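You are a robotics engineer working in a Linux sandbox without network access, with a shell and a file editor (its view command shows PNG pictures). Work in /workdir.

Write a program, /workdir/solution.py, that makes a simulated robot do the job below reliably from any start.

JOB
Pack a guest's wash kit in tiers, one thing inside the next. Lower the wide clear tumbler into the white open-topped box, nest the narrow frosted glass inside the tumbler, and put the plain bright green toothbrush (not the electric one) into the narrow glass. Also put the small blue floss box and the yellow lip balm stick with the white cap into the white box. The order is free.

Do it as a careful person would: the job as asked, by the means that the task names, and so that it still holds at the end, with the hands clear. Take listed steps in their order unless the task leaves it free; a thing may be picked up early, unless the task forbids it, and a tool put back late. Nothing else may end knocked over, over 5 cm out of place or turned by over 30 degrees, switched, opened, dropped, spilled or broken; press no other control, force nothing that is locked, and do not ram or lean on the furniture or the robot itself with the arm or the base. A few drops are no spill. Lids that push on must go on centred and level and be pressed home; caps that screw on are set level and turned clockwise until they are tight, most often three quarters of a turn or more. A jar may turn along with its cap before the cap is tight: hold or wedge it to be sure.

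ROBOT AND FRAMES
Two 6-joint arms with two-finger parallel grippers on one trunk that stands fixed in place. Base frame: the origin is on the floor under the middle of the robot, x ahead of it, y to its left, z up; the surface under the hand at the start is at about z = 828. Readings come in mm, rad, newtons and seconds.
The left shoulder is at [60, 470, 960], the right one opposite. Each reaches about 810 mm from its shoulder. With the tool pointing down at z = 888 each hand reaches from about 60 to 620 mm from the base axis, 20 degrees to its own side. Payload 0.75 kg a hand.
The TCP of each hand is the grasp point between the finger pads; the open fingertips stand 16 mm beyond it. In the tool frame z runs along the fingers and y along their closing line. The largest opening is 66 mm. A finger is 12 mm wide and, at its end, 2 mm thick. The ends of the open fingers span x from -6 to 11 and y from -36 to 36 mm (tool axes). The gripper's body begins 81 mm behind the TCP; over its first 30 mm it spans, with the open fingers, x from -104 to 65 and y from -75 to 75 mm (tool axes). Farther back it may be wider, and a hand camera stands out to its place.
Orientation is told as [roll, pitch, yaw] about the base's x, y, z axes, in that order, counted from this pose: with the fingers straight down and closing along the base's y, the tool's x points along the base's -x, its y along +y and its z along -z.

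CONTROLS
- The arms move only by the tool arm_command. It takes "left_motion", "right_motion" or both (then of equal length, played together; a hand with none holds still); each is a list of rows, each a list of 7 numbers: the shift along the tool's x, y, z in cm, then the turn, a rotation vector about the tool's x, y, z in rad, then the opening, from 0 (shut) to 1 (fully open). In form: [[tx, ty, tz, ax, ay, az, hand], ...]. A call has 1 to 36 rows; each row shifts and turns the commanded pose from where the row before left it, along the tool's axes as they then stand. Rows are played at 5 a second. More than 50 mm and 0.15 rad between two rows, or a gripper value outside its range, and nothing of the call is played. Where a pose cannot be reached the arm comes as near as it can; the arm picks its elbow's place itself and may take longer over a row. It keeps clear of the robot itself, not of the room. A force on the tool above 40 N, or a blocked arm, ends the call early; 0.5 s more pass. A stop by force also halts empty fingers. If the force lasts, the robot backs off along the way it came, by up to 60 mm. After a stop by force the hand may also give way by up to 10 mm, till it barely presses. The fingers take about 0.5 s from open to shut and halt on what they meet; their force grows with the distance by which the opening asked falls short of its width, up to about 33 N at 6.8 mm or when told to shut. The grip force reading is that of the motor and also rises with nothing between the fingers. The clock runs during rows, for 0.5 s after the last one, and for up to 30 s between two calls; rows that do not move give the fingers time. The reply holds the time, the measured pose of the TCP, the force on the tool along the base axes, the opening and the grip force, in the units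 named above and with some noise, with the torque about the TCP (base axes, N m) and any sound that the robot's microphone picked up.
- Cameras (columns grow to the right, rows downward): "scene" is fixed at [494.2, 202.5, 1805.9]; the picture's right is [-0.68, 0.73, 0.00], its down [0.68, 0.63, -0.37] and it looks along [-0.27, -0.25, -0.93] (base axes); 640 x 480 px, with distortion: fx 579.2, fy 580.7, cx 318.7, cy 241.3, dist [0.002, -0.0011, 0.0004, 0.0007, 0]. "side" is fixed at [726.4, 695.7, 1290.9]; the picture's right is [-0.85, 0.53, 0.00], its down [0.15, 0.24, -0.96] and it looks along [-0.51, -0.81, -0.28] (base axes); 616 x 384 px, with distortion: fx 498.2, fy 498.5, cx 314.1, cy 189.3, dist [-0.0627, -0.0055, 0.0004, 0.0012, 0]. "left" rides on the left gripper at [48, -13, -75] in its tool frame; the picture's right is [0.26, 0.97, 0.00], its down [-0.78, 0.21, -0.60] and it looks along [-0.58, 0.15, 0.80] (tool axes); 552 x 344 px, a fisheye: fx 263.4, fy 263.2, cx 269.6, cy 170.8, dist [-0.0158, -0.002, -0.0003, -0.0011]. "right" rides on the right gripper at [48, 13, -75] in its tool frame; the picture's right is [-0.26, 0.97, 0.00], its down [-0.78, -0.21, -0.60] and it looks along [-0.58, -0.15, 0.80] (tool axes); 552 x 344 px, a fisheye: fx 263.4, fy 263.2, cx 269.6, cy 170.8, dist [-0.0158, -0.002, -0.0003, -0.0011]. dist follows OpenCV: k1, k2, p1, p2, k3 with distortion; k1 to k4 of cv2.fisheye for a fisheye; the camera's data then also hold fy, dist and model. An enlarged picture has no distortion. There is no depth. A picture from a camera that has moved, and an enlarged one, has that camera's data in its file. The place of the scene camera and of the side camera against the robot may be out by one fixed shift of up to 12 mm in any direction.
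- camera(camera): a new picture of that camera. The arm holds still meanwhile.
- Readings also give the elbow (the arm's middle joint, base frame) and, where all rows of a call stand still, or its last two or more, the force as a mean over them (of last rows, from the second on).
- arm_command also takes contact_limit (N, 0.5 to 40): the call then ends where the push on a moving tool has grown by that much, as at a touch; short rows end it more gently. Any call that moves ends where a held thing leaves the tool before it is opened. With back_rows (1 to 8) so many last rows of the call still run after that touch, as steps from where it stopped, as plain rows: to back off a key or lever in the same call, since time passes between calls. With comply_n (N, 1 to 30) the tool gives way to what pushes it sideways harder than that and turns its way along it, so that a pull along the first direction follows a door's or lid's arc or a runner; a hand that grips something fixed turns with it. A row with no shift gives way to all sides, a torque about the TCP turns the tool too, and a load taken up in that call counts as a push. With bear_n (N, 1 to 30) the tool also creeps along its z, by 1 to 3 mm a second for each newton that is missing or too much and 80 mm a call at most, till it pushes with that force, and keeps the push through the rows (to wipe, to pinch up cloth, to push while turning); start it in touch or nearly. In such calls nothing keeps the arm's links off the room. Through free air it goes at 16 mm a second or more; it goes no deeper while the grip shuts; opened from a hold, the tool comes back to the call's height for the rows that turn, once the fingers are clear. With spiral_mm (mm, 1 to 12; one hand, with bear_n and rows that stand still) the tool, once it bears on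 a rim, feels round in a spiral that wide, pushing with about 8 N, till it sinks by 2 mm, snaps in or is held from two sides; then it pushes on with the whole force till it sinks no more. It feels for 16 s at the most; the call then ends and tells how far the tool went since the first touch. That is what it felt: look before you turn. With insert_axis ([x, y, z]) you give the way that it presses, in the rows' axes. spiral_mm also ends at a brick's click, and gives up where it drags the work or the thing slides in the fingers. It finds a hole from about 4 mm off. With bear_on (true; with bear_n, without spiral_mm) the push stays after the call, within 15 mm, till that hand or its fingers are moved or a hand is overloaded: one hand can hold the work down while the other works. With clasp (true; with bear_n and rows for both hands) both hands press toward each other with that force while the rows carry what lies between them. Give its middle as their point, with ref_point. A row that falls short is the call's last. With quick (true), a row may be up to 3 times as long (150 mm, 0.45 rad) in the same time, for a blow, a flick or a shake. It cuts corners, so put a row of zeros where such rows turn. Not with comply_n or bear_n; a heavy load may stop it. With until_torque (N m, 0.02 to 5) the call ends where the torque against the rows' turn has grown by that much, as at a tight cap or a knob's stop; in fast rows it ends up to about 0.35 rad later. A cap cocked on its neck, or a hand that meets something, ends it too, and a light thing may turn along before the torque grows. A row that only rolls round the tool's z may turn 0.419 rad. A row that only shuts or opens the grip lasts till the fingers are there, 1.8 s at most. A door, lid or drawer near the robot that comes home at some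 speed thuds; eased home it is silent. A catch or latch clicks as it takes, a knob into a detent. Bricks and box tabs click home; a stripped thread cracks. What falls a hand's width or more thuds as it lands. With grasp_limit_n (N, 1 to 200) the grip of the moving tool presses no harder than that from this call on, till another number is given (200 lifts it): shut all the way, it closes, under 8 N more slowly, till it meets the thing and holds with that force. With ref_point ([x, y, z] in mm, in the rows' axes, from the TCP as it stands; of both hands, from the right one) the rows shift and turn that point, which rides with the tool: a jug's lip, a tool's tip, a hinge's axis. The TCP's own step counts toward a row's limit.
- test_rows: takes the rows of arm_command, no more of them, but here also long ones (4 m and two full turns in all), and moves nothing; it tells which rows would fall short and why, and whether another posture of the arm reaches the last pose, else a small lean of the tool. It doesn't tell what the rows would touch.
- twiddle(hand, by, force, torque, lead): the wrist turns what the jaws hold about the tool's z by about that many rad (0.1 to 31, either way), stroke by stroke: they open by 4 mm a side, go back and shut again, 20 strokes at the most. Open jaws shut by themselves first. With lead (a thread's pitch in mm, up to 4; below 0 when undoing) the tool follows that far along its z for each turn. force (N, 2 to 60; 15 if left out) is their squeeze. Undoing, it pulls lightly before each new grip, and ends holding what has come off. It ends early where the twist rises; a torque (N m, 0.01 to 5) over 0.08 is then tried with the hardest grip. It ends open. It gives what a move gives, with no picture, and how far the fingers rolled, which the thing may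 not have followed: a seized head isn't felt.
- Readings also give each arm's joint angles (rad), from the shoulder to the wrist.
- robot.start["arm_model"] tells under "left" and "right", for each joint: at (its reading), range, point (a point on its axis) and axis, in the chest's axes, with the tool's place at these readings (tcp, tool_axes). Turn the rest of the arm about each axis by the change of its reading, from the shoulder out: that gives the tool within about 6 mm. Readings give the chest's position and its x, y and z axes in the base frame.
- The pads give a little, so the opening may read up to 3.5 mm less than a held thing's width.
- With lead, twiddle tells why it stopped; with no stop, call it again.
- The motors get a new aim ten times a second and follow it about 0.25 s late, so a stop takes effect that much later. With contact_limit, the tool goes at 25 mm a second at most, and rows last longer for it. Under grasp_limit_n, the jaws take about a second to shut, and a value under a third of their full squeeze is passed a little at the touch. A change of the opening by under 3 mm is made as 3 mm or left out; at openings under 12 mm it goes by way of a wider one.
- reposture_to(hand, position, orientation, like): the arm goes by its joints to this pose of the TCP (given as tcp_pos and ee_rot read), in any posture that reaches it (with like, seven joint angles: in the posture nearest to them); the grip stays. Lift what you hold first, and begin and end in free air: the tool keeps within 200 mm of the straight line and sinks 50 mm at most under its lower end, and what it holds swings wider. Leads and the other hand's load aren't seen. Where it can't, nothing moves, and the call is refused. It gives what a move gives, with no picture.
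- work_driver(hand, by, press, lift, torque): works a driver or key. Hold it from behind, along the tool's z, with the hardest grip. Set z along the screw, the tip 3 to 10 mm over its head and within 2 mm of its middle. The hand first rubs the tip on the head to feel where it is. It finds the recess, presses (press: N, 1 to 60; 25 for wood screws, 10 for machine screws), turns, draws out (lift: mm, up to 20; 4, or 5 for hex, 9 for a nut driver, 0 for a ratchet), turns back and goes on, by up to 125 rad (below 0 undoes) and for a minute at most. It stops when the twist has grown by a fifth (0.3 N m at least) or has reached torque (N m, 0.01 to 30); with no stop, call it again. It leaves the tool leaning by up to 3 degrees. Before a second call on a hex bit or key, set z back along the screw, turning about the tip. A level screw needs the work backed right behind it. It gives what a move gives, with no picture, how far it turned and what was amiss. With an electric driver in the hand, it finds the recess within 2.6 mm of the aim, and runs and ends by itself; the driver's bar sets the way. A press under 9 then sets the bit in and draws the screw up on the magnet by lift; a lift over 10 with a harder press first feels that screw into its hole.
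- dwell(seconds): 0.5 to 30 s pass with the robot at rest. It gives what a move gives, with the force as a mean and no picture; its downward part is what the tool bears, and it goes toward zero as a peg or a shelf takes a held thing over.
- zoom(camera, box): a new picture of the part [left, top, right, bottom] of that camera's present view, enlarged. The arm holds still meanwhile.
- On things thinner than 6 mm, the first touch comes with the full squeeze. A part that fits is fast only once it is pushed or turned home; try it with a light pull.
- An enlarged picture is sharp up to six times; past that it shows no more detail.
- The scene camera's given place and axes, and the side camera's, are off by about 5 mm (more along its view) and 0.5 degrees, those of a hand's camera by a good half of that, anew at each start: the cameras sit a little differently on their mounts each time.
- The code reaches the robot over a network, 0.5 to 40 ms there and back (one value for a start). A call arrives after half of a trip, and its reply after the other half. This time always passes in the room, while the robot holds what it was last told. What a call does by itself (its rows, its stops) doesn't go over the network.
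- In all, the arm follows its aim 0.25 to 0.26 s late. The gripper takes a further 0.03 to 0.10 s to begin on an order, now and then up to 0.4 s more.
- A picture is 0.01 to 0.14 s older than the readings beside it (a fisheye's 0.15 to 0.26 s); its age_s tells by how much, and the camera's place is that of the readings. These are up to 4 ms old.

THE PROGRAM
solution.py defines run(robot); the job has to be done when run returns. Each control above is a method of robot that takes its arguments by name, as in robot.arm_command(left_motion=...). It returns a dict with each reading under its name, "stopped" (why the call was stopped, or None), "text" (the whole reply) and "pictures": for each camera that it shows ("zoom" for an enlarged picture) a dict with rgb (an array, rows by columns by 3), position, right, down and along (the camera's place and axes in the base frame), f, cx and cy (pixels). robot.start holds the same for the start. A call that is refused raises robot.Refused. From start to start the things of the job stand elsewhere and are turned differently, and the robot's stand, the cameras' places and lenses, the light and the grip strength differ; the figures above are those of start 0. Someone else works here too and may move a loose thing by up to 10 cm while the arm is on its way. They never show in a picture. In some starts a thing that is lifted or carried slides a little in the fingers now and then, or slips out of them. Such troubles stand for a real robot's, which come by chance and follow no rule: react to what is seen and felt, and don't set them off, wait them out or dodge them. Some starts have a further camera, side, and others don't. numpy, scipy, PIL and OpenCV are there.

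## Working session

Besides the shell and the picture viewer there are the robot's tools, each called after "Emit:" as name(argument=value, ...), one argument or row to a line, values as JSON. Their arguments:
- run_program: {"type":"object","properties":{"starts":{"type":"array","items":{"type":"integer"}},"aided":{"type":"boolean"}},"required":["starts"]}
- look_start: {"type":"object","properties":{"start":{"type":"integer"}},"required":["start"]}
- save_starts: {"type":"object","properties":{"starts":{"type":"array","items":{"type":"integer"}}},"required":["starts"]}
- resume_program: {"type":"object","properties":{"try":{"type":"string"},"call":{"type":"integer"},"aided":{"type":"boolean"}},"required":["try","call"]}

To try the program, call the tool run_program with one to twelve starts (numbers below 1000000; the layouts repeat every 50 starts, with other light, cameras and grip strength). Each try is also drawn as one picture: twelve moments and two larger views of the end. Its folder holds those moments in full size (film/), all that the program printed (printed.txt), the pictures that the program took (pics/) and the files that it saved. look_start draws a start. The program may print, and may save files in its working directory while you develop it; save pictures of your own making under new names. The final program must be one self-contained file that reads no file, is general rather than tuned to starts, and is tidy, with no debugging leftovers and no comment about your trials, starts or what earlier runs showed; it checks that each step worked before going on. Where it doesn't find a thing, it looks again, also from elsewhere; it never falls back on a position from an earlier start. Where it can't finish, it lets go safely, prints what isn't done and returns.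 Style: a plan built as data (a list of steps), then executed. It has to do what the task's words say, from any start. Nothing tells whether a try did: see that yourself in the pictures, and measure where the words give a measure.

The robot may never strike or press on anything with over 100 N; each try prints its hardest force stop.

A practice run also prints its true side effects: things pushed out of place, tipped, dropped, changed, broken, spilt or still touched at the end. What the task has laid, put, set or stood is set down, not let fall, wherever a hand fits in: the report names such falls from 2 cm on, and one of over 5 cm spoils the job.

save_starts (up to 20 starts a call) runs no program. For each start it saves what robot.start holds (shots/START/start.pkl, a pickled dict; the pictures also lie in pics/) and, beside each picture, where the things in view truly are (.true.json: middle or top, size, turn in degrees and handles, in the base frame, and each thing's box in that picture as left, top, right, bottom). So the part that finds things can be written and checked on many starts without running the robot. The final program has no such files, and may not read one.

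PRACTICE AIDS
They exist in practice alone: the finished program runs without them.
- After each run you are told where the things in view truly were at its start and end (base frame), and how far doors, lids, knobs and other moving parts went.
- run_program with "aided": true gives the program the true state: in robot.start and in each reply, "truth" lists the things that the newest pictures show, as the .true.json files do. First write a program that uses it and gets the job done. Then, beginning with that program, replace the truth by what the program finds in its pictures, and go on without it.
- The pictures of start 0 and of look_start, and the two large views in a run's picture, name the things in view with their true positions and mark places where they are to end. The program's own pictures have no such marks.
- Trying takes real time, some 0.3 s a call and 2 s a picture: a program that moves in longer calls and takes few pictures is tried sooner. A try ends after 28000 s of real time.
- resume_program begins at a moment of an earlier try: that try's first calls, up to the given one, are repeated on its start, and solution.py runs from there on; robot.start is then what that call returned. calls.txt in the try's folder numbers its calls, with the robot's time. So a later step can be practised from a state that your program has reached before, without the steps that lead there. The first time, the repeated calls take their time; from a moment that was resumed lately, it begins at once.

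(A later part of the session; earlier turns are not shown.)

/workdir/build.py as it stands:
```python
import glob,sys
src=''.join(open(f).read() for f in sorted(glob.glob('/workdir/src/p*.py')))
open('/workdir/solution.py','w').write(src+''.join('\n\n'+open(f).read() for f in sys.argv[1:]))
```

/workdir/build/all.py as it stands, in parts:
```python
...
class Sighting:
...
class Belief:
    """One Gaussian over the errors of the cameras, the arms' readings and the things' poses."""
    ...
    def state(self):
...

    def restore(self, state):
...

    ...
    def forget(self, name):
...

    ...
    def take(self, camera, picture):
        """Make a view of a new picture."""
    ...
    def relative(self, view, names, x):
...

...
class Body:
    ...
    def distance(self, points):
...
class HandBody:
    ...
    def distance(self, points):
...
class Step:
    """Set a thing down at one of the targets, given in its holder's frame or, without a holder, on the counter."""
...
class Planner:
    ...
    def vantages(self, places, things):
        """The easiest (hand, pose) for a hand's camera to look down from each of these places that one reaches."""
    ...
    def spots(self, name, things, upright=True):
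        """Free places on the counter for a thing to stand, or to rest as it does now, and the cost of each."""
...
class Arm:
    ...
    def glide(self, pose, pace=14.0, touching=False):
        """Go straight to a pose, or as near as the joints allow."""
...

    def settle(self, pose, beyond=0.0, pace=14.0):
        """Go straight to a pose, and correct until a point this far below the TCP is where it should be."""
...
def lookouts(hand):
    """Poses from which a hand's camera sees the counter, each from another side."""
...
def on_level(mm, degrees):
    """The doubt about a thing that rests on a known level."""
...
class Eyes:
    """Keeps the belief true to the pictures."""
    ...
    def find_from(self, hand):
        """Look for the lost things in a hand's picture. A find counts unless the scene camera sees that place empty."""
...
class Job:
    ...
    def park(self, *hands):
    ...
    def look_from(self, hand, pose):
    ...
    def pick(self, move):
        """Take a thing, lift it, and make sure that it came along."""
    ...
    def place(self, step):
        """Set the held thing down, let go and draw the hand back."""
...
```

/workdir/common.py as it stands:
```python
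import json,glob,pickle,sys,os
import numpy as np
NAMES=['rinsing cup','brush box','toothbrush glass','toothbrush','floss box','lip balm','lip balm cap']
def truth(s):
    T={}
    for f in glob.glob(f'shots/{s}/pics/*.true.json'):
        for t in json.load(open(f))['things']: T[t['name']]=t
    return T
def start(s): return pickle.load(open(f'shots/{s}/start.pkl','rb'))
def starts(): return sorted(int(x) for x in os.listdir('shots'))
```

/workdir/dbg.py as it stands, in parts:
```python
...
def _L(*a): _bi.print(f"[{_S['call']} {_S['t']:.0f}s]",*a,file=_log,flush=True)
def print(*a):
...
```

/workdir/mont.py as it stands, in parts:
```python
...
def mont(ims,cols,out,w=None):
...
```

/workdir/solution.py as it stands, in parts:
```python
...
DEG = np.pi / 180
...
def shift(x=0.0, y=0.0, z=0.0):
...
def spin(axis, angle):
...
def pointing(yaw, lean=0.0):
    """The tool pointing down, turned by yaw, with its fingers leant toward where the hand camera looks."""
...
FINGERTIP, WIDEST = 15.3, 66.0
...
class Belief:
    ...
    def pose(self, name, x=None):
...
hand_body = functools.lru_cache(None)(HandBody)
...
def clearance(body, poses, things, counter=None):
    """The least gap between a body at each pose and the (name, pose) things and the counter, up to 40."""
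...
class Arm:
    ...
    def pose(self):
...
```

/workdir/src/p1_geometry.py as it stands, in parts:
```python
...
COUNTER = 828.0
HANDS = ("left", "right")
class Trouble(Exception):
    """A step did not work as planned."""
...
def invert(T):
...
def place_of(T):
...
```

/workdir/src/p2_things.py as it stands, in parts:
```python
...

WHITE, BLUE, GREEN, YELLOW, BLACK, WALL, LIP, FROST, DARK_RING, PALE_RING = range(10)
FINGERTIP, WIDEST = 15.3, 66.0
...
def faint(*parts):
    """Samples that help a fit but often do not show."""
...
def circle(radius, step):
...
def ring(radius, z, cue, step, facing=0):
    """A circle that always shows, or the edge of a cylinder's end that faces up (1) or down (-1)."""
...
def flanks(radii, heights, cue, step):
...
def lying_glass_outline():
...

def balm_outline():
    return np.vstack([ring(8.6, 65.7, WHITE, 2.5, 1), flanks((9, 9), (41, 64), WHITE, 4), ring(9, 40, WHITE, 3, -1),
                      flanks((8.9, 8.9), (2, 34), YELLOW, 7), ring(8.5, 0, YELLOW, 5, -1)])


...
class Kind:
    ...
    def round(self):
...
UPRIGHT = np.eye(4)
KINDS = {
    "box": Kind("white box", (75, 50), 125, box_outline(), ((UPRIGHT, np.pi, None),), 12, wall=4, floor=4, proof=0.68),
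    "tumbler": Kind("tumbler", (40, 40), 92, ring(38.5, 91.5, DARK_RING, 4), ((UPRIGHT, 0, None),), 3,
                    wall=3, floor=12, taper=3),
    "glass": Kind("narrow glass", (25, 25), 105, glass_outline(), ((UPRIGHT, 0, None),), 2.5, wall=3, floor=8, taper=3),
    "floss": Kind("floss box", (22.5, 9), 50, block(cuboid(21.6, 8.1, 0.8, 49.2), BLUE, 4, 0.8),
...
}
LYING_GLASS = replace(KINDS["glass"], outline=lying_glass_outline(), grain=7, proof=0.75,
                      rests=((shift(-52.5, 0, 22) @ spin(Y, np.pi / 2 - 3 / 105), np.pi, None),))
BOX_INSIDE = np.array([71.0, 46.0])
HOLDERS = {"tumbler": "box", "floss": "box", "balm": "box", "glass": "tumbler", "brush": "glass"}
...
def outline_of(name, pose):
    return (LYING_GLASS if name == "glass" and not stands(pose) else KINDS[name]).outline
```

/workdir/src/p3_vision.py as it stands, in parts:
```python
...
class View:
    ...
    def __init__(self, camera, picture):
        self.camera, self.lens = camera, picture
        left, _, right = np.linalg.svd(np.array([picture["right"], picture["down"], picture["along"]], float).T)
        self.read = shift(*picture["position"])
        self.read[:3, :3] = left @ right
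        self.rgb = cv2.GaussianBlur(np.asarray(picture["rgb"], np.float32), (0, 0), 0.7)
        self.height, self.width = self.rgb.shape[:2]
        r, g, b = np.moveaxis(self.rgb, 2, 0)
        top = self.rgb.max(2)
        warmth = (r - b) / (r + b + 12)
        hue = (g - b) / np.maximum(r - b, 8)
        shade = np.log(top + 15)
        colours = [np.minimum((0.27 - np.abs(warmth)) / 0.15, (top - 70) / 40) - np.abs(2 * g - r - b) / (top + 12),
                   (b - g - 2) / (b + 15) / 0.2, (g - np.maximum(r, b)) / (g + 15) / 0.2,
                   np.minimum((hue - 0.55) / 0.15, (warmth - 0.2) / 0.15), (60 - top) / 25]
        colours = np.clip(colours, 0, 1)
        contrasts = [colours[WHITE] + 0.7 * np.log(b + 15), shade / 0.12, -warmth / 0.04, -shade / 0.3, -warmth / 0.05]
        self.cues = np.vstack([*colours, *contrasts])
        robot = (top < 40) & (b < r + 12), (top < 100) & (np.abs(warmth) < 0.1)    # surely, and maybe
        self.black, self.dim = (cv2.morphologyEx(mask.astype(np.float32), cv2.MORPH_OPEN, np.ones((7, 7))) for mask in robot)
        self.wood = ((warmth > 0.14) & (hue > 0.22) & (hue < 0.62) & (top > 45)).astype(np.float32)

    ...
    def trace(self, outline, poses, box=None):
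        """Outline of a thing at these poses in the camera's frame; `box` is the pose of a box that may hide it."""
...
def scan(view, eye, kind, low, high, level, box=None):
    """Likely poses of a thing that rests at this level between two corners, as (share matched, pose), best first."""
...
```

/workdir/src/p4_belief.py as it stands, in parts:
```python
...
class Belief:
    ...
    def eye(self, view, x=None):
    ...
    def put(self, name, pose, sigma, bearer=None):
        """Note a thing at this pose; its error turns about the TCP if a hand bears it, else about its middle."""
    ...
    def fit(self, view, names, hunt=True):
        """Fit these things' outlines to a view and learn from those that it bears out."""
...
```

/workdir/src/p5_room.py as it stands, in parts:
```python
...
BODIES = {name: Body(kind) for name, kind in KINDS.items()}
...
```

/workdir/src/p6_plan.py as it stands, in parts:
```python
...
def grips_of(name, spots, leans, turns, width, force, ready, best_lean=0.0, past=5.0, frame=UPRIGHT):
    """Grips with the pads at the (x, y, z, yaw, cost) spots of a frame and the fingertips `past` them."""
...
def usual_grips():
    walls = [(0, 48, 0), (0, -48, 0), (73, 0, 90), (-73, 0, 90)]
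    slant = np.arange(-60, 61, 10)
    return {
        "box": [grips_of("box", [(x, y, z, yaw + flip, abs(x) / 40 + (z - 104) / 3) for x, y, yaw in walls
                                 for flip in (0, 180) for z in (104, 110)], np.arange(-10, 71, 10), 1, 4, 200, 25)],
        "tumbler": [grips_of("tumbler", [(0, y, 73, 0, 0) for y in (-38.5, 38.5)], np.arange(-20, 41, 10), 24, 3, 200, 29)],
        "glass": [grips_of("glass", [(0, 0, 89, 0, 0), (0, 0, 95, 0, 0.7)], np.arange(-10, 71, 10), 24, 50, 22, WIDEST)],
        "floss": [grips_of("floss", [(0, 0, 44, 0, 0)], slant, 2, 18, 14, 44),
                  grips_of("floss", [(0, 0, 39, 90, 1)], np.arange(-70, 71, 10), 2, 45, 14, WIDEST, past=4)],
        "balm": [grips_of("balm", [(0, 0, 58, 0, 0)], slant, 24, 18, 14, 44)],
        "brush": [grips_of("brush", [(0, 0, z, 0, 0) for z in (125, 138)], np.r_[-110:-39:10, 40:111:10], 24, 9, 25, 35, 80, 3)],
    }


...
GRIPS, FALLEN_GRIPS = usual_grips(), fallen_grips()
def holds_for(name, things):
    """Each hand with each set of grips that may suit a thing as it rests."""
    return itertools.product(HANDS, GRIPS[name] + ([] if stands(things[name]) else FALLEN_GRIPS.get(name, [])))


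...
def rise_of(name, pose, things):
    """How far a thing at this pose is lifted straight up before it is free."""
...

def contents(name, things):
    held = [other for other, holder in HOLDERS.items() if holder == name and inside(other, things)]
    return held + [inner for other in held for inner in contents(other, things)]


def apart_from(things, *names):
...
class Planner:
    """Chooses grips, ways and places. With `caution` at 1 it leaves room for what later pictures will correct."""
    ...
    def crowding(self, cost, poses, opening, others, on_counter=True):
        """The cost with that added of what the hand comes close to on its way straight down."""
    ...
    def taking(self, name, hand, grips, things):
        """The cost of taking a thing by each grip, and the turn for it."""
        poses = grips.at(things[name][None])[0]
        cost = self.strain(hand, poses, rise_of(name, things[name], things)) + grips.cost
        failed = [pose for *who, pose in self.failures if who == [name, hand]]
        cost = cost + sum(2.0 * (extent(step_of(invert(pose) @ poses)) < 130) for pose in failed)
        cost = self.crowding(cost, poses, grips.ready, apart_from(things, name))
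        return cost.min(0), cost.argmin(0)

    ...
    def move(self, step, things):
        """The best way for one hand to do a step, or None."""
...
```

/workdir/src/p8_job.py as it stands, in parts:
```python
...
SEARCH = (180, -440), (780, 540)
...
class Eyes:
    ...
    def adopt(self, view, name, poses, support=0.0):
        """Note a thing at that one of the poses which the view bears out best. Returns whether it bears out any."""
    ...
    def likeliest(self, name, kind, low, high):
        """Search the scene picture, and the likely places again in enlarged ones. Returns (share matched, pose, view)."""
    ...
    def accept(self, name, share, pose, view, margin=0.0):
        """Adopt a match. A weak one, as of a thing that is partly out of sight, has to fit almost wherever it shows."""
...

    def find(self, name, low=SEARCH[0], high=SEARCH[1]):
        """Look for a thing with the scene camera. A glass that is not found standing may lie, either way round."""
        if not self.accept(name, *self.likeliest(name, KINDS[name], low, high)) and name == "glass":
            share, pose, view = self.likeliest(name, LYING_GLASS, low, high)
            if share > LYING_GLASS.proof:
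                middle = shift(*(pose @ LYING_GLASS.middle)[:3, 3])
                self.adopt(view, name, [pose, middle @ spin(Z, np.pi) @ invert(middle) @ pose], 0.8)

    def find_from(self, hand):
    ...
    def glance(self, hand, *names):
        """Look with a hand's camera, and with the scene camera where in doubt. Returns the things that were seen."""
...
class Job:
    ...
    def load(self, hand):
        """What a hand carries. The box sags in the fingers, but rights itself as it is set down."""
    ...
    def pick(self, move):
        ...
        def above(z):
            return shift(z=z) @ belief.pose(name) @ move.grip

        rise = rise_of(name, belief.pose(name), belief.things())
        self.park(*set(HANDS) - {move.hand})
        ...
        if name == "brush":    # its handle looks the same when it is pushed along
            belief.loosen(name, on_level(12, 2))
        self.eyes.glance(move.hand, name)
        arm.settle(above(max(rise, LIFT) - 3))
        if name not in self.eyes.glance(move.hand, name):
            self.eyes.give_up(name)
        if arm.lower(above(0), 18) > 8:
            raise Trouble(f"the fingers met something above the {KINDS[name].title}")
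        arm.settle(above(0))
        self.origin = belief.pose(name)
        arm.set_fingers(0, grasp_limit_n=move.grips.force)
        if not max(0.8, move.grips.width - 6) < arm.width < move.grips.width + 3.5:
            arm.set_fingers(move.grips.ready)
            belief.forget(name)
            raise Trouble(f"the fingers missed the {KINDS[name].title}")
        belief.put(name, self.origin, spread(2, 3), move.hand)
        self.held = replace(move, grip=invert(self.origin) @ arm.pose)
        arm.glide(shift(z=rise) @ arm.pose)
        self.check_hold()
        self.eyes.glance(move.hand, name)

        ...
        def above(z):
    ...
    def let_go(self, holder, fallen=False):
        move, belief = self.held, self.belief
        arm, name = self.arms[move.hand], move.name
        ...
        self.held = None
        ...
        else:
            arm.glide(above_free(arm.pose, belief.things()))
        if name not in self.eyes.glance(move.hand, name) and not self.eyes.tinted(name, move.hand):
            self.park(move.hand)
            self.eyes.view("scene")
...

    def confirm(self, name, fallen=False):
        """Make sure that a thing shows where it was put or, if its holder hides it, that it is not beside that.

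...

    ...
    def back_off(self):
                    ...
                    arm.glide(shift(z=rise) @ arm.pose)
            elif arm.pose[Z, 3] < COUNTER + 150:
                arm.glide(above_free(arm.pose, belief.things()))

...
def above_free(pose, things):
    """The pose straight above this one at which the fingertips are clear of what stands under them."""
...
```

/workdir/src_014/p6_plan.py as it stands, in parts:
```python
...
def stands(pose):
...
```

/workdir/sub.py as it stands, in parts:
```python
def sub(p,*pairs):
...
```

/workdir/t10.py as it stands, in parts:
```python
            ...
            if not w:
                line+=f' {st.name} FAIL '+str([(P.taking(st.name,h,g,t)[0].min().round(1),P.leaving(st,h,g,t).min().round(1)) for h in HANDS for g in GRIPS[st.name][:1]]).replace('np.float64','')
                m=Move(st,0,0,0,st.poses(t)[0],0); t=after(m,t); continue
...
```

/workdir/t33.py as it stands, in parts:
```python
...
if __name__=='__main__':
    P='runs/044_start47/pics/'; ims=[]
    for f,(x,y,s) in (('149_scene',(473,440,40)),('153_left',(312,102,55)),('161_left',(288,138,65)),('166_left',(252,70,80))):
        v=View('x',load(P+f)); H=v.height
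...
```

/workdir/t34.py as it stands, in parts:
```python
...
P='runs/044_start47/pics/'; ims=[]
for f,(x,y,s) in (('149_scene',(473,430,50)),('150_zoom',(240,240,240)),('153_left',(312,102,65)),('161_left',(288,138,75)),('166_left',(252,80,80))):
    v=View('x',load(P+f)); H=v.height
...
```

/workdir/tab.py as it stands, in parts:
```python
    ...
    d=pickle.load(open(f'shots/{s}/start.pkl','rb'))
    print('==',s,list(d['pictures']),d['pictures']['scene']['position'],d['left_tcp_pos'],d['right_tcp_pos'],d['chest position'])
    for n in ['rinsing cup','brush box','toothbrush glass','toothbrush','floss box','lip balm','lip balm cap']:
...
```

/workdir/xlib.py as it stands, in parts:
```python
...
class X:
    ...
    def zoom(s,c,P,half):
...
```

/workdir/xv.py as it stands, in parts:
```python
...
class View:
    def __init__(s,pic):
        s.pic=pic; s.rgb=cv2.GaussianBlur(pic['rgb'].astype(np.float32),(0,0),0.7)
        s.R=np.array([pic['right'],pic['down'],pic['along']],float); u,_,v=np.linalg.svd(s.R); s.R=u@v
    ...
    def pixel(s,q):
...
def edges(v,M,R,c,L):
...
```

```bash
cd /workdir; cat t12.py | head -30
cat > ed1.py <<'E'
from sub import sub
sub('src/p2_things.py',
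("WHITE, BLUE, GREEN, YELLOW, BLACK, WALL, LIP, FROST, DARK_RING, PALE_RING = range(10)","WHITE, BLUE, GREEN, YELLOW, BLACK, WALL, LIP, FROST, DARK_RING, PALE_RING, HAIRLINE = range(11)"),
("def balm_outline():","""def lying_tumbler_outline():
    return np.vstack([flanks((36.2, 38.7), (14, 88), HAIRLINE, 4), ring(38.5, 91.5, HAIRLINE, 4), faint(ring(35, 12, HAIRLINE, 5))])


def balm_outline():"""),
("""LYING_GLASS = replace(KINDS["glass"], outline=lying_glass_outline(), grain=7, proof=0.75,
                      rests=((shift(-52.5, 0, 22) @ spin(Y, np.pi / 2 - 3 / 105), np.pi, None),))
""","""TOPPLED = {    # things that show another outline when they lie
    "glass": replace(KINDS["glass"], outline=lying_glass_outline(), grain=7, proof=0.75,
                     rests=((shift(-52.5, 0, 22) @ spin(Y, np.pi / 2 - 3 / 105), np.pi, None),)),
    "tumbler": replace(KINDS["tumbler"], outline=lying_tumbler_outline(), grain=7, proof=0.6,
                       rests=((shift(-46, 0, 37) @ spin(Y, np.pi / 2 - 3 / 92), 2 * np.pi, None),)),
}
"""),
("""    return (LYING_GLASS if name == "glass" and not stands(pose) else KINDS[name]).outline""","""    return (TOPPLED if name in TOPPLED and not stands(pose) else KINDS)[name].outline"""))
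sub('src/p3_vision.py',
("""        contrasts = [colours[WHITE] + 0.7 * np.log(b + 15), shade / 0.12, -warmth / 0.04, -shade / 0.3, -warmth / 0.05]
""","""        disc = cv2.getStructuringElement(cv2.MORPH_ELLIPSE, (5, 5))
        lines = np.maximum(*(cv2.morphologyEx(shade, hat, disc) for hat in (cv2.MORPH_TOPHAT, cv2.MORPH_BLACKHAT)))
        contrasts = [colours[WHITE] + 0.7 * np.log(b + 15), shade / 0.12, -warmth / 0.04, -shade / 0.3, -warmth / 0.05,
                     np.log1p(cv2.GaussianBlur(lines, (0, 0), 0.8) / 0.015) * (top > 60)]
"""))
sub('src/p6_plan.py',
("""    return {
        "glass": [grips_of("glass", [(0, 0, 62""","""    return {
        "tumbler": [grips_of("tumbler", [(0, y, 92 - 13 * np.cos(lean * DEG), 0, 0) for y in (-38.5, 38.5)], [-lean, lean],
                             24, 5.5, 200, 48, 50, 13) for lean in (50, 65)],
        "glass": [grips_of("glass", [(0, 0, 62"""),
("""def contents(name, things):""","""def way_out(name, pose):
    \"\"\"The shift that draws a finger out of a tumbler that lies. From any other thing a hand goes straight up.\"\"\"
    return shift(*30 * pose[:3, Z]) if name == "tumbler" and not stands(pose) else UPRIGHT


def contents(name, things):"""))
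E
python3 ed1.py; python3 build.py; python3 - <<'E'
from solution import *
for g in FALLEN_GRIPS['tumbler']:
    print(len(g.poses),clearance(hand_body(48),g.poses,[('tumbler',UPRIGHT)]))
E
```

```text
from t9 import *
def load(f):
    d=pickle.load(open(f,'rb')); b=Belief(start(0)); b.mean=d['mean']; c=Counter(); c.__dict__.update(d['counter']); c.front=c.CORNER[0]+5*np.median((c.room>0).argmax(0)[(c.room>0).sum(0)>25])
    for h in HANDS: b.arms[h].__dict__.update(d['arms'][h])
    return b,c,d['things'],d['home']
def draw(c,th):
    im=cv2.cvtColor(cv2.resize((c.room>0).astype(np.uint8)*80+(c.apart>0).astype(np.uint8)*50+(c.apart_above>0).astype(np.uint8)*70,None,fx=4,fy=4,interpolation=0),cv2.COLOR_GRAY2BGR)
    for n,T in th.items():
        for p in (apply(T,BODIES[n].points)[:,:2]-c.CORNER)/5*4+2: cv2.circle(im,(int(p[1]),int(p[0])),1,(0,200,255),-1)
    return im[::-1,::-1].copy()
if __name__=='__main__':
    ims=[]
    for f in sys.argv[1:]:
        b,c,th,home=load(f); ims.append(draw(c,th))
    mont(ims,2,'v/a.png',800)
0 []
0 []
```

```bash
cd /workdir; cat > t35.py <<'E'
from solution import *
for lean in (40,50,60,65,70):
  for past in (8,10,13):
    row=[]
    for ready in (40,48,56,66):
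      best=[]
      for sg in (1,-1):
        c=[(clearance(hand_body(ready),(shift(x,38.5,92-past*np.cos(lean*DEG))@pointing(0,sg*lean*DEG)@shift(-3.5,0,past-FINGERTIP))[None],[('tumbler',UPRIGHT)])[0],x) for x in range(-12,13,2)]
        best.append('%.1f@%d(%.1f)'%(*max(c),c[6][0]))
      row.append('/'.join(best))
    print(lean,past,'  '.join(row))
E
python3 t35.py
```

```text
40 8 12.2@6(8.6)/9.7@-10(4.7)  14.1@8(9.8)/11.1@-12(5.6)  14.8@8(10.7)/10.9@-12(5.9)  14.7@10(9.8)/10.6@-12(5.6)
40 10 10.6@6(7.2)/7.7@-12(2.7)  12.4@8(8.3)/8.5@-12(3.4)  12.8@10(9.0)/8.3@-12(3.8)  12.6@12(8.0)/7.8@-12(3.2)
40 13 8.4@8(4.9)/4.8@-12(-0.2)  9.6@10(5.4)/5.6@-12(0.3)  10.0@10(5.6)/5.2@-12(0.3)  9.5@12(5.1)/4.0@-12(0.1)
50 8 8.3@12(4.6)/3.3@-12(-0.2)  9.2@12(5.2)/3.7@-12(0.5)  8.9@12(5.8)/3.7@-12(0.9)  8.4@12(5.2)/3.3@-12(0.5)
50 10 6.9@12(3.2)/1.2@-12(-1.7)  7.3@12(3.6)/1.7@-12(-1.5)  7.1@12(3.9)/1.5@-12(-1.3)  6.3@12(3.5)/1.1@-12(-1.7)
50 13 4.1@12(0.4)/-1.6@-12(-4.8)  4.5@12(0.9)/-1.4@-12(-4.5)  4.1@12(0.9)/-1.6@-12(-4.5)  3.4@12(0.4)/-2.1@-12(-4.8)
60 8 2.0@12(0.3)/-3.7@-12(-4.7)  2.2@12(0.6)/-3.6@-12(-4.6)  2.0@12(0.6)/-3.6@-12(-4.6)  1.7@12(0.3)/-3.7@-12(-4.6)
60 10 0.2@12(-1.4)/-5.5@-12(-5.7)  0.4@12(-1.2)/-5.5@-12(-6.6)  0.2@12(-1.2)/-4.4@10(-6.6)  -0.1@12(-1.4)/-4.9@6(-6.3)
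60 13 -2.3@12(-3.9)/-5.7@4(-6.8)  -2.3@12(-3.9)/-6.7@-6(-7.2)  -2.5@12(-3.9)/-5.2@12(-8.7)  -2.5@12(-3.9)/-4.9@10(-7.6)
65 8 -1.6@12(-2.1)/-5.7@-2(-5.9)  -1.5@12(-2.1)/-4.8@12(-7.4)  -1.5@12(-2.1)/-4.4@8(-6.9)  -1.6@12(-2.1)/-4.9@4(-5.8)
65 10 -3.2@12(-3.7)/-5.8@2(-5.8)  -3.2@12(-3.7)/-5.7@12(-7.5)  -3.2@12(-3.7)/-4.4@12(-7.7)  -3.2@12(-3.7)/-4.9@6(-6.6)
65 13 -5.7@12(-6.2)/-5.8@4(-7.0)  -5.6@12(-6.1)/-6.8@-4(-7.1)  -5.7@12(-6.1)/-5.3@12(-8.9)  -5.7@12(-6.2)/-4.9@10(-7.8)
70 8 -4.6@-4(-4.8)/-5.8@0(-5.8)  -4.6@-4(-4.8)/-4.9@12(-7.6)  -4.6@-4(-4.8)/-4.4@10(-7.2)  -4.6@-4(-4.8)/-4.9@4(-6.1)
70 10 -5.9@-6(-6.1)/-5.8@2(-6.1)  -5.8@-12(-6.3)/-5.8@12(-7.4)  -5.7@-12(-6.3)/-4.4@12(-7.9)  -5.1@-12(-6.2)/-5.0@6(-6.8)
70 13 -5.8@-10(-8.2)/-5.8@6(-7.2)  -7.0@-2(-7.2)/-6.8@-4(-7.1)  -6.7@-8(-8.5)/-5.3@12(-8.8)  -6.0@-12(-7.9)/-4.9@10(-7.9)
```

```bash
cd /workdir; cat > ed2.py <<'E'
from sub import sub
sub('src/p6_plan.py',
("""        "tumbler": [grips_of("tumbler", [(0, y, 92 - 13 * np.cos(lean * DEG), 0, 0) for y in (-38.5, 38.5)], [-lean, lean],
                             24, 5.5, 200, 48, 50, 13) for lean in (50, 65)],
""","""        "tumbler": [grips_of("tumbler", [(x, y, 85, 0, 0) for y in (-38, 38)], [lean], 24, 5, 200, 48, 50, 9)
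                    for x, lean in ((6, 50), (-6, -40))],
"""),
("""    return itertools.product(HANDS, GRIPS[name] + ([] if stands(things[name]) else FALLEN_GRIPS.get(name, [])))""",
"""    fallen = [] if stands(things[name]) else FALLEN_GRIPS.get(name, [])
    return itertools.product(HANDS, fallen if fallen and name == "tumbler" else GRIPS[name] + fallen)"""),
("""        cost = self.crowding(cost, poses, grips.ready, apart_from(things, name))
""","""        cost = self.crowding(cost, way_out(name, things[name]) @ poses, grips.ready, apart_from(things, name))
"""))
sub('src/p8_job.py',
("""        if not self.accept(name, *self.likeliest(name, KINDS[name], low, high)) and name == "glass":
            share, pose, view = self.likeliest(name, LYING_GLASS, low, high)
            if share > LYING_GLASS.proof:
                middle = shift(*(pose @ LYING_GLASS.middle)[:3, 3])
                self.adopt(view, name, [pose, middle @ spin(Z, np.pi) @ invert(middle) @ pose], 0.8)
""","""        if not self.accept(name, *self.likeliest(name, KINDS[name], low, high)) and name in TOPPLED:
            self.accept_toppled(name, *self.likeliest(name, TOPPLED[name], low, high))
"""),
('''"""Look for a thing with the scene camera. A glass that is not found standing may lie, either way round."""''','''"""Look for a thing with the scene camera. A glass that is not found standing may lie."""'''),
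("""    def find(self, name,""",'''    def accept_toppled(self, name, share, pose, view):
        """Adopt a match of a glass on its side, the way round that fits better."""
        if share <= TOPPLED[name].proof:
            return False
        middle = shift(*(pose @ KINDS[name].middle)[:3, 3])
        return self.adopt(view, name, [pose, middle @ spin(Z, np.pi) @ invert(middle) @ pose], 0.8)

    def find(self, name,'''),
("""            return shift(z=z) @ belief.pose(name) @ move.grip

        rise = rise_of(name, belief.pose(name), belief.things())""","""            return shift(z=z) @ way_out(name, belief.pose(name)) @ belief.pose(name) @ move.grip

        rise = rise_of(name, belief.pose(name), belief.things())"""),
("""        arm.settle(above(0))
        self.origin""","""        arm.settle(above(0))
        if name == "tumbler" and not stands(belief.pose(name)):
            self.eyes.glance(move.hand, name)
            arm.settle(above(0))
            arm.settle(belief.pose(name) @ move.grip, pace=7.0)
        self.origin"""),
("""        else:
            arm.glide(above_free(arm.pose, belief.things()))
        if name not in""","""        else:
            self.lift_clear(arm)
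        if name not in"""),
("""            elif arm.pose[Z, 3] < COUNTER + 150:
                arm.glide(above_free(arm.pose, belief.things()))""","""            elif arm.pose[Z, 3] < COUNTER + 150:
                self.lift_clear(arm)"""),
("""    def confirm(self, name, fallen=False):""",'''    def lift_clear(self, arm):
        """Raise an empty hand over the things. A finger that is in the mouth of the lying tumbler is drawn out first."""
        things = self.belief.things()
        tumbler = things.get("tumbler", self.belief.last.get("tumbler", UPRIGHT))
        if not stands(tumbler) and BODIES["tumbler"].distance((invert(tumbler) @ arm.pose)[:3, 3]) < 25:
            arm.glide(way_out("tumbler", tumbler) @ arm.pose)
        arm.glide(above_free(arm.pose, things))

    def confirm(self, name, fallen=False):'''))
E
python3 ed2.py; python3 build.py; cat t9.py | head -20; cat > t36.py <<'E'
from t12 import *
import time
for g in FALLEN_GRIPS['tumbler']: print(len(g.poses),clearance(hand_body(48),g.poses,[('tumbler',UPRIGHT)]))
b,c,th,home=load(sys.argv[1]); P=Planner(b,c,0)
print({n:T[:2,3].round() for n,T in th.items()})
th={'box':th['box']}
for x,y in ((300,380),(380,400),(460,380),(320,200),(420,200),(500,200),(330,0),(430,0),(500,-100),(400,-150)):
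    row=[]
    for yaw in range(0,360,30):
        T=shift(x,y,COUNTER)@spin(Z,yaw*DEG)@TOPPLED['tumbler'].rests[0][0]
        t={'tumbler':T}
        best=min((P.taking('tumbler',h,g,t)[0].min(),h[0]) for h,g in holds_for('tumbler',t))
        row.append('%5.1f%s'%best)
    print(x,y,' '.join(row))
E
python3 t36.py runs/042_start132/plan030.pkl
```

```text
from dev import *
from common import *
def setup(s):
    st=start(s); T=truth(s); b=Belief(st); c=Counter()
    if any(TN[n] not in T for n in KINDS): return None
    th={n:true_pose(T,n) for n in KINDS}
    edge=th['brush'][0,3]-152; P=c.cells[0]
    bare=(P[...,0]>edge)&(P[...,0]<edge+470)&(P[...,1]>min(th['balm'][1,3]-170,th['glass'][1,3]-40))&(P[...,1]<480)
    for n,t in T.items():
        if n not in TN.values() and 'cap' not in n and 'size' in t and 'foot_top_z' in t and t['foot_top_z'][0]>820:
            q=apply(invert(flat([*t['centre'][:2],t['yaw']*DEG])),P); bare&=~((abs(q[...,0])<t['size'][0]/2+4)&(abs(q[...,1])<t['size'][1]/2+4))
    bare&=~((P[...,0]>edge+290)&(P[...,1]>th['brush'][1,3]+210))
    c.bare=bare.astype(np.uint8); o=c.bare.copy(); o[P[:,0,0]<edge+20]=1
    c.front=edge; c.room,c.apart=(c.CELL*(cv2.distanceTransform(m,cv2.DIST_L2,5)-.5) for m in (c.bare,o))
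    o[(P[...,0]<edge+335)&(P[...,1]>th['brush'][1,3]+100)&(P[...,1]<th['brush'][1,3]+400)]=1; c.apart_above=c.depth(o)
    return b,c,th
def describe(P,plan,th):
    out=[]
    for st in plan:
        m=P.move(st,th); pl=place_of(m.target)
2 [5.44 5.44]
2 [7.52 7.52]
{'box': array([446., -23.]), 'tumbler': array([452., 154.]), 'glass': array([ 479., -345.]), 'floss': array([348., 111.]), 'balm': array([ 385., -210.]), 'brush': array([ 430., -115.])}
300 380   0.9l   0.6l   0.5l   0.5l   0.8l   5.3l   1.6l   0.7l   0.6l   0.5l   0.5l   0.6l
380 400   infl   1.0l   0.5l   0.5l   0.6l   1.0l   1.3l   0.6l   0.5l   0.5l   0.5l   4.0l
460 380   infl   infl   0.9l   0.5l   0.5l   0.6l   0.7l   0.5l   0.5l   0.5l   1.2l   infl
320 200   0.7l   0.6l   0.5l   0.5l   0.8l   0.8l   0.5l   0.5l   0.5l   0.5l   1.0l   0.9l
420 200  37.3l   infl   0.7l   0.5l   0.5l   0.6l   0.5l   0.5l   0.5l   0.6l  11.7r   infl
500 200   infl   infl   infl   0.8l   0.5l   0.7l   0.5l   0.5l   0.5l   1.2l   infl   infl
330 0   2.4l   0.7l   0.5l   0.5l   0.7l   0.5l   0.5l   0.5r   0.7r   0.5r   0.5r   0.5r
430 0   infl   infl   0.6l   0.5l   0.5l   0.5l   0.6l   0.5r   0.5r   0.5r   0.6r   1.1r
500 -100   infl   infl   8.7l   1.2l   0.8r   0.5r   0.5r   0.6r   0.5r   0.6r   0.5r   1.8r
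400 -150   1.6r  22.6l   1.5l   0.7l   0.5r   0.5r   0.5r   0.6r   0.7r   0.8r   0.6r   0.5r
```

```bash
cd /workdir; cat > inj3.py <<'E'
# practice only: lay the tumbler on its side, then see whether the program stands it up
_J={'laid':False}; _STOP_AFTER=True
class _Done(BaseException): pass
_plan=Job.plan
def _lay(s):
    global holds_for
    th=s.belief.things(); rnd=np.random.default_rng(int(abs(th['box'][0,3])*1000)); old=holds_for
    holds_for=lambda n,t: itertools.product(HANDS,FALLEN_GRIPS['tumbler'])
    move=None; yaw=rnd.uniform(0,2*np.pi)
    for k in range(12):
        lie=shift(*th['tumbler'][:2,3],COUNTER)@spin(Z,yaw+k*.5)@TOPPLED['tumbler'].rests[0][0]
        t={**th,'tumbler':lie}; poses,cost=s.planner.spots('tumbler',t,False)
        keep=(np.abs((place_of(poses@spin(Y,-np.pi/2))[:,2]-yaw-k*.5+np.pi)%(2*np.pi)-np.pi)<.1)&(poses[:,0,3]>s.counter.front+110)
        poses,cost=poses[keep],cost[keep]+np.linalg.norm(poses[keep][:,:2,3]-th['tumbler'][:2,3],axis=1)/100
        best=np.argsort(cost)[:25]
        move=len(best) and s.planner.move(Step('tumbler',None,poses[best],cost[best],'lay'),th)
        if move and move.cost<14: break
    _L('>> LAY',move.target[:3,3],'axis',move.target[:3,2]*100,move.cost)
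    s.pick(move); s.place(move.step); holds_for=old
    _L('>> LAID',s.belief.pose('tumbler')[:3,3],_S['T'].get('rinsing cup'))
    s.belief.forget('tumbler'); raise Trouble('laid')
def _plan2(s):
    if not _J['laid']: _J['laid']=True; _lay(s)
    return _plan(s)
Job.plan=_plan2
_do=Job.do
def _do2(s,step):
    lay=not stands(s.belief.pose(step.name)) and step.name=='tumbler'
    if lay: T=s.belief.pose('tumbler'); _L('>> BELIEF',(T@KINDS['tumbler'].middle)[:3,3],T[:3,2]*100,_S['T'].get('rinsing cup'))
    _do(s,step)
    if lay: _L('>> STOOD',s.belief.pose('tumbler')[:3,3],_S['T'].get('rinsing cup'))
    if lay and _STOP_AFTER: raise _Done
Job.do=_do2
_take=Belief.take
def _take2(b,camera,picture):
    v=_take(b,camera,picture)
    if _J['laid']: _pk.dump(dict(pic=picture,eye=b.eye(v),camera=camera,things=b.things(),truth=_S['T'].get('rinsing cup')),open(f"v{_S['call']:03d}.pkl",'wb'))
    return v
Belief.take=_take2
_run3=run
def run(robot):
    try: _run3(robot)
    except _Done: pass
E
cat > t37.py <<'E'
from t33 import *
import pickle,time
P='runs/044_start47/pics/'; ims=[]
from common import *
b=Belief(start(0)); b.mean=pickle.load(open('runs/044_start47/mean.pkl','rb'))
S=start(0)
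for h in HANDS: b.take(h,S['pictures'][h])
b.cov*=0.02
for f in ('149_scene','150_zoom','153_left','156_left','161_left','166_left'):
    cam=f.split('_')[1]; v=b.take('scene' if cam=='zoom' else cam,load(P+f)); t0=time.time()
    res=scan(v,b.eye(v),TOPPLED['tumbler'],*(SEARCH if cam!='zoom' else ((360,380),(400,420))),COUNTER)
    print(f,'%.1fs'%(time.time()-t0),[(round(s,2),*(p@KINDS['tumbler'].middle)[:2,3].round(),round(np.arctan2(p[1,2],p[0,2])/DEG)) for s,p in res])
    p=res[0][1]; m=shift(*(p@KINDS['tumbler'].middle)[:3,3])
    for q in (p,m@spin(Z,np.pi)@invert(m)@p):
        st=b.state(); b.put('tumbler',q,on_level(30,15)); s=b.fit(v,['tumbler'],hunt=False)['tumbler']; T=b.pose('tumbler'); print('    ',s,(T@KINDS['tumbler'].middle)[:3,3].round())
        if q is p:
            k=1 if cam=='zoom' else 3
            im=cv2.resize(np.ascontiguousarray(v.lens['rgb'][...,::-1]),None,fx=k,fy=k,interpolation=cv2.INTER_CUBIC)
            t=v.trace(outline_of('tumbler',T),b.relative(v,['tumbler'],b.mean)[0][None]); o,fo=v.edges(t,2)
            for px,c,ff,oo in zip(t.pixel,t.clear,fo,o): cv2.circle(im,tuple(int(a) for a in np.round((px+.5)*k-.5)),1,(0,255,255) if ff and abs(oo)<1.2 else (0,0,255),-1)
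            c=(t.pixel.mean(0)*k).astype(int); ims.append(im[max(0,c[1]-220):c[1]+220,max(0,c[0]-220):c[0]+220])
        b.restore(st)
mont(ims,3,'v/m.png')
E
python3 t37.py | sed 's/np.float64//g;s/np.float32//g'
```

```text
149_scene 6.4s [((0.55), (524.0), (280.0), -89), ((0.53), (549.0), (281.0), -89), ((0.47), (733.0), (-41.0), -161), ((0.42), (525.0), (189.0), 91)]
     Sighting(clear=(0.8958333333333334), support=(0.7093023255813954), count=61, bare=(0.8958333333333334), vacant=(0.29069767441860467)) [521. 280. 866.]
     Sighting(clear=(0.4479166666666667), support=(0.06976744186046512), count=3, bare=(0.4479166666666667), vacant=(0.9302325581395349)) [524. 280. 866.]
150_zoom 0.1s [((0.33), (383.0), (412.0), -133), ((0.18), (373.0), (391.0), 110), ((0.13), (400.0), (377.0), -150)]
     Sighting(clear=(0.9583333333333334), support=(0.2717391304347826), count=25, bare=(0.9583333333333334), vacant=(0.7282608695652174)) [383. 412. 866.]
     Sighting(clear=(0.28125), support=(0.4074074074074074), count=11, bare=(0.28125), vacant=(0.5925925925925926)) [383. 412. 866.]
153_left 7.3s [((0.38), (314.0), (17.0), 4), ((0.33), (369.0), (415.0), -39), ((0.32), (722.0), (-51.0), 120), ((0.32), (768.0), (112.0), 132)]
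     Sighting(clear=(0.84375), support=(0.5308641975308642), count=43, bare=(0.78125), vacant=(0.4666666666666667)) [314.  17. 866.]
     Sighting(clear=(0.20833333333333334), support=(0.65), count=13, bare=(0.17708333333333334), vacant=(0.23529411764705882)) [314.  17. 866.]
156_left 6.4s [((0.38), (375.0), (408.0), -41), ((0.33), (433.0), (-218.0), -171), ((0.32), (514.0), (123.0), -146), ((0.3), (724.0), (-50.0), 127)]
     Sighting(clear=(0.65625), support=(0.5873015873015873), count=37, bare=(0.65625), vacant=(0.4126984126984127)) [375. 409. 866.]
     Sighting(clear=(0.875), support=(0.4523809523809524), count=38, bare=(0.875), vacant=(0.5476190476190477)) [375. 408. 866.]
161_left 2.8s [((0.35), (377.0), (403.0), 137), ((0.35), (307.0), (76.0), 76), ((0.31), (333.0), (102.0), 170), ((0.24), (355.0), (422.0), 136)]
     Sighting(clear=(1.0), support=(0.53125), count=51, bare=(1.0), vacant=(0.46875)) [377. 403. 866.]
     Sighting(clear=(1.0), support=(0.3229166666666667), count=31, bare=(1.0), vacant=(0.6770833333333334)) [377. 403. 866.]
166_left 5.9s [((0.45), (541.0), (194.0), -150), ((0.4), (339.0), (69.0), 168), ((0.29), (653.0), (313.0), -89), ((0.28), (653.0), (291.0), 91)]
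     Sighting(clear=(0.7083333333333334), support=(0.7794117647058824), count=53, bare=(0.6875), vacant=(0.19696969696969696)) [546. 188. 866.]
     Sighting(clear=(0.7604166666666666), support=(0.2328767123287671), count=17, bare=(0.75), vacant=(0.7638888888888888)) [541. 194. 866.]
```

View /workdir/v/m.png

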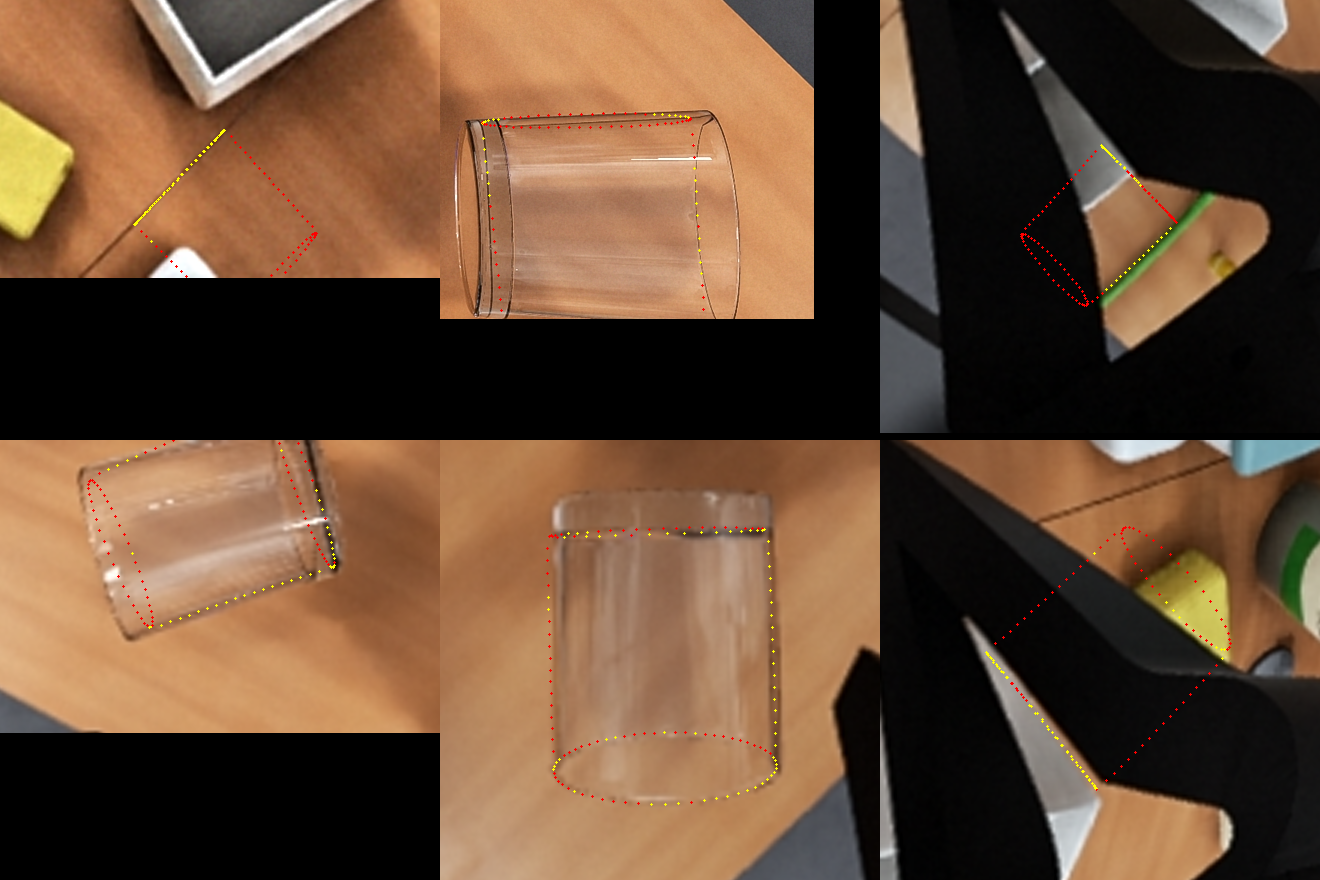

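```bash
cd /workdir; cat > ex2.py <<'E'
def _fit3(b,v,names,hunt=True,_f=Belief.fit):
    skip=[n for n in names if n=='tumbler' and not stands(b.pose(n))]
    return {**_f(b,v,[n for n in names if n not in skip],hunt),**{n:Sighting(1,1,50,1,0) for n in skip}}
Belief.fit=_fit3
Eyes.accept_toppled=lambda *a:False
_lik=Eyes.likeliest
Eyes.likeliest=lambda s,n,k,l,h:(0,None,None) if k is TOPPLED['tumbler'] else _lik(s,n,k,l,h)
_survey=Job.survey
def _survey2(s):
    if 'tumbler' in s.belief.last:
        s.park(*HANDS); s.eyes.view('scene'); T=s.belief.last['tumbler']; s.eyes.zoom('tumbler',T); _L('>> END',_S['T'].get('rinsing cup'))
        near=[(*T[:2,3]+o,COUNTER+z) for o,z in (((-60,60),370),((-60,-60),370),((40,0),300))]
        for hand,pose in [*s.planner.vantages(near,s.belief.things()),('left',lookouts('left')[0]),('left',lookouts('left')[3])]:
            s.look_from(hand,pose); s.eyes.find_from(hand)
        raise _Done
    _survey(s)
Job.survey=_survey2
E
python3 build.py dbg.py inj3.py ex2.py
```

```text
(no output)
```

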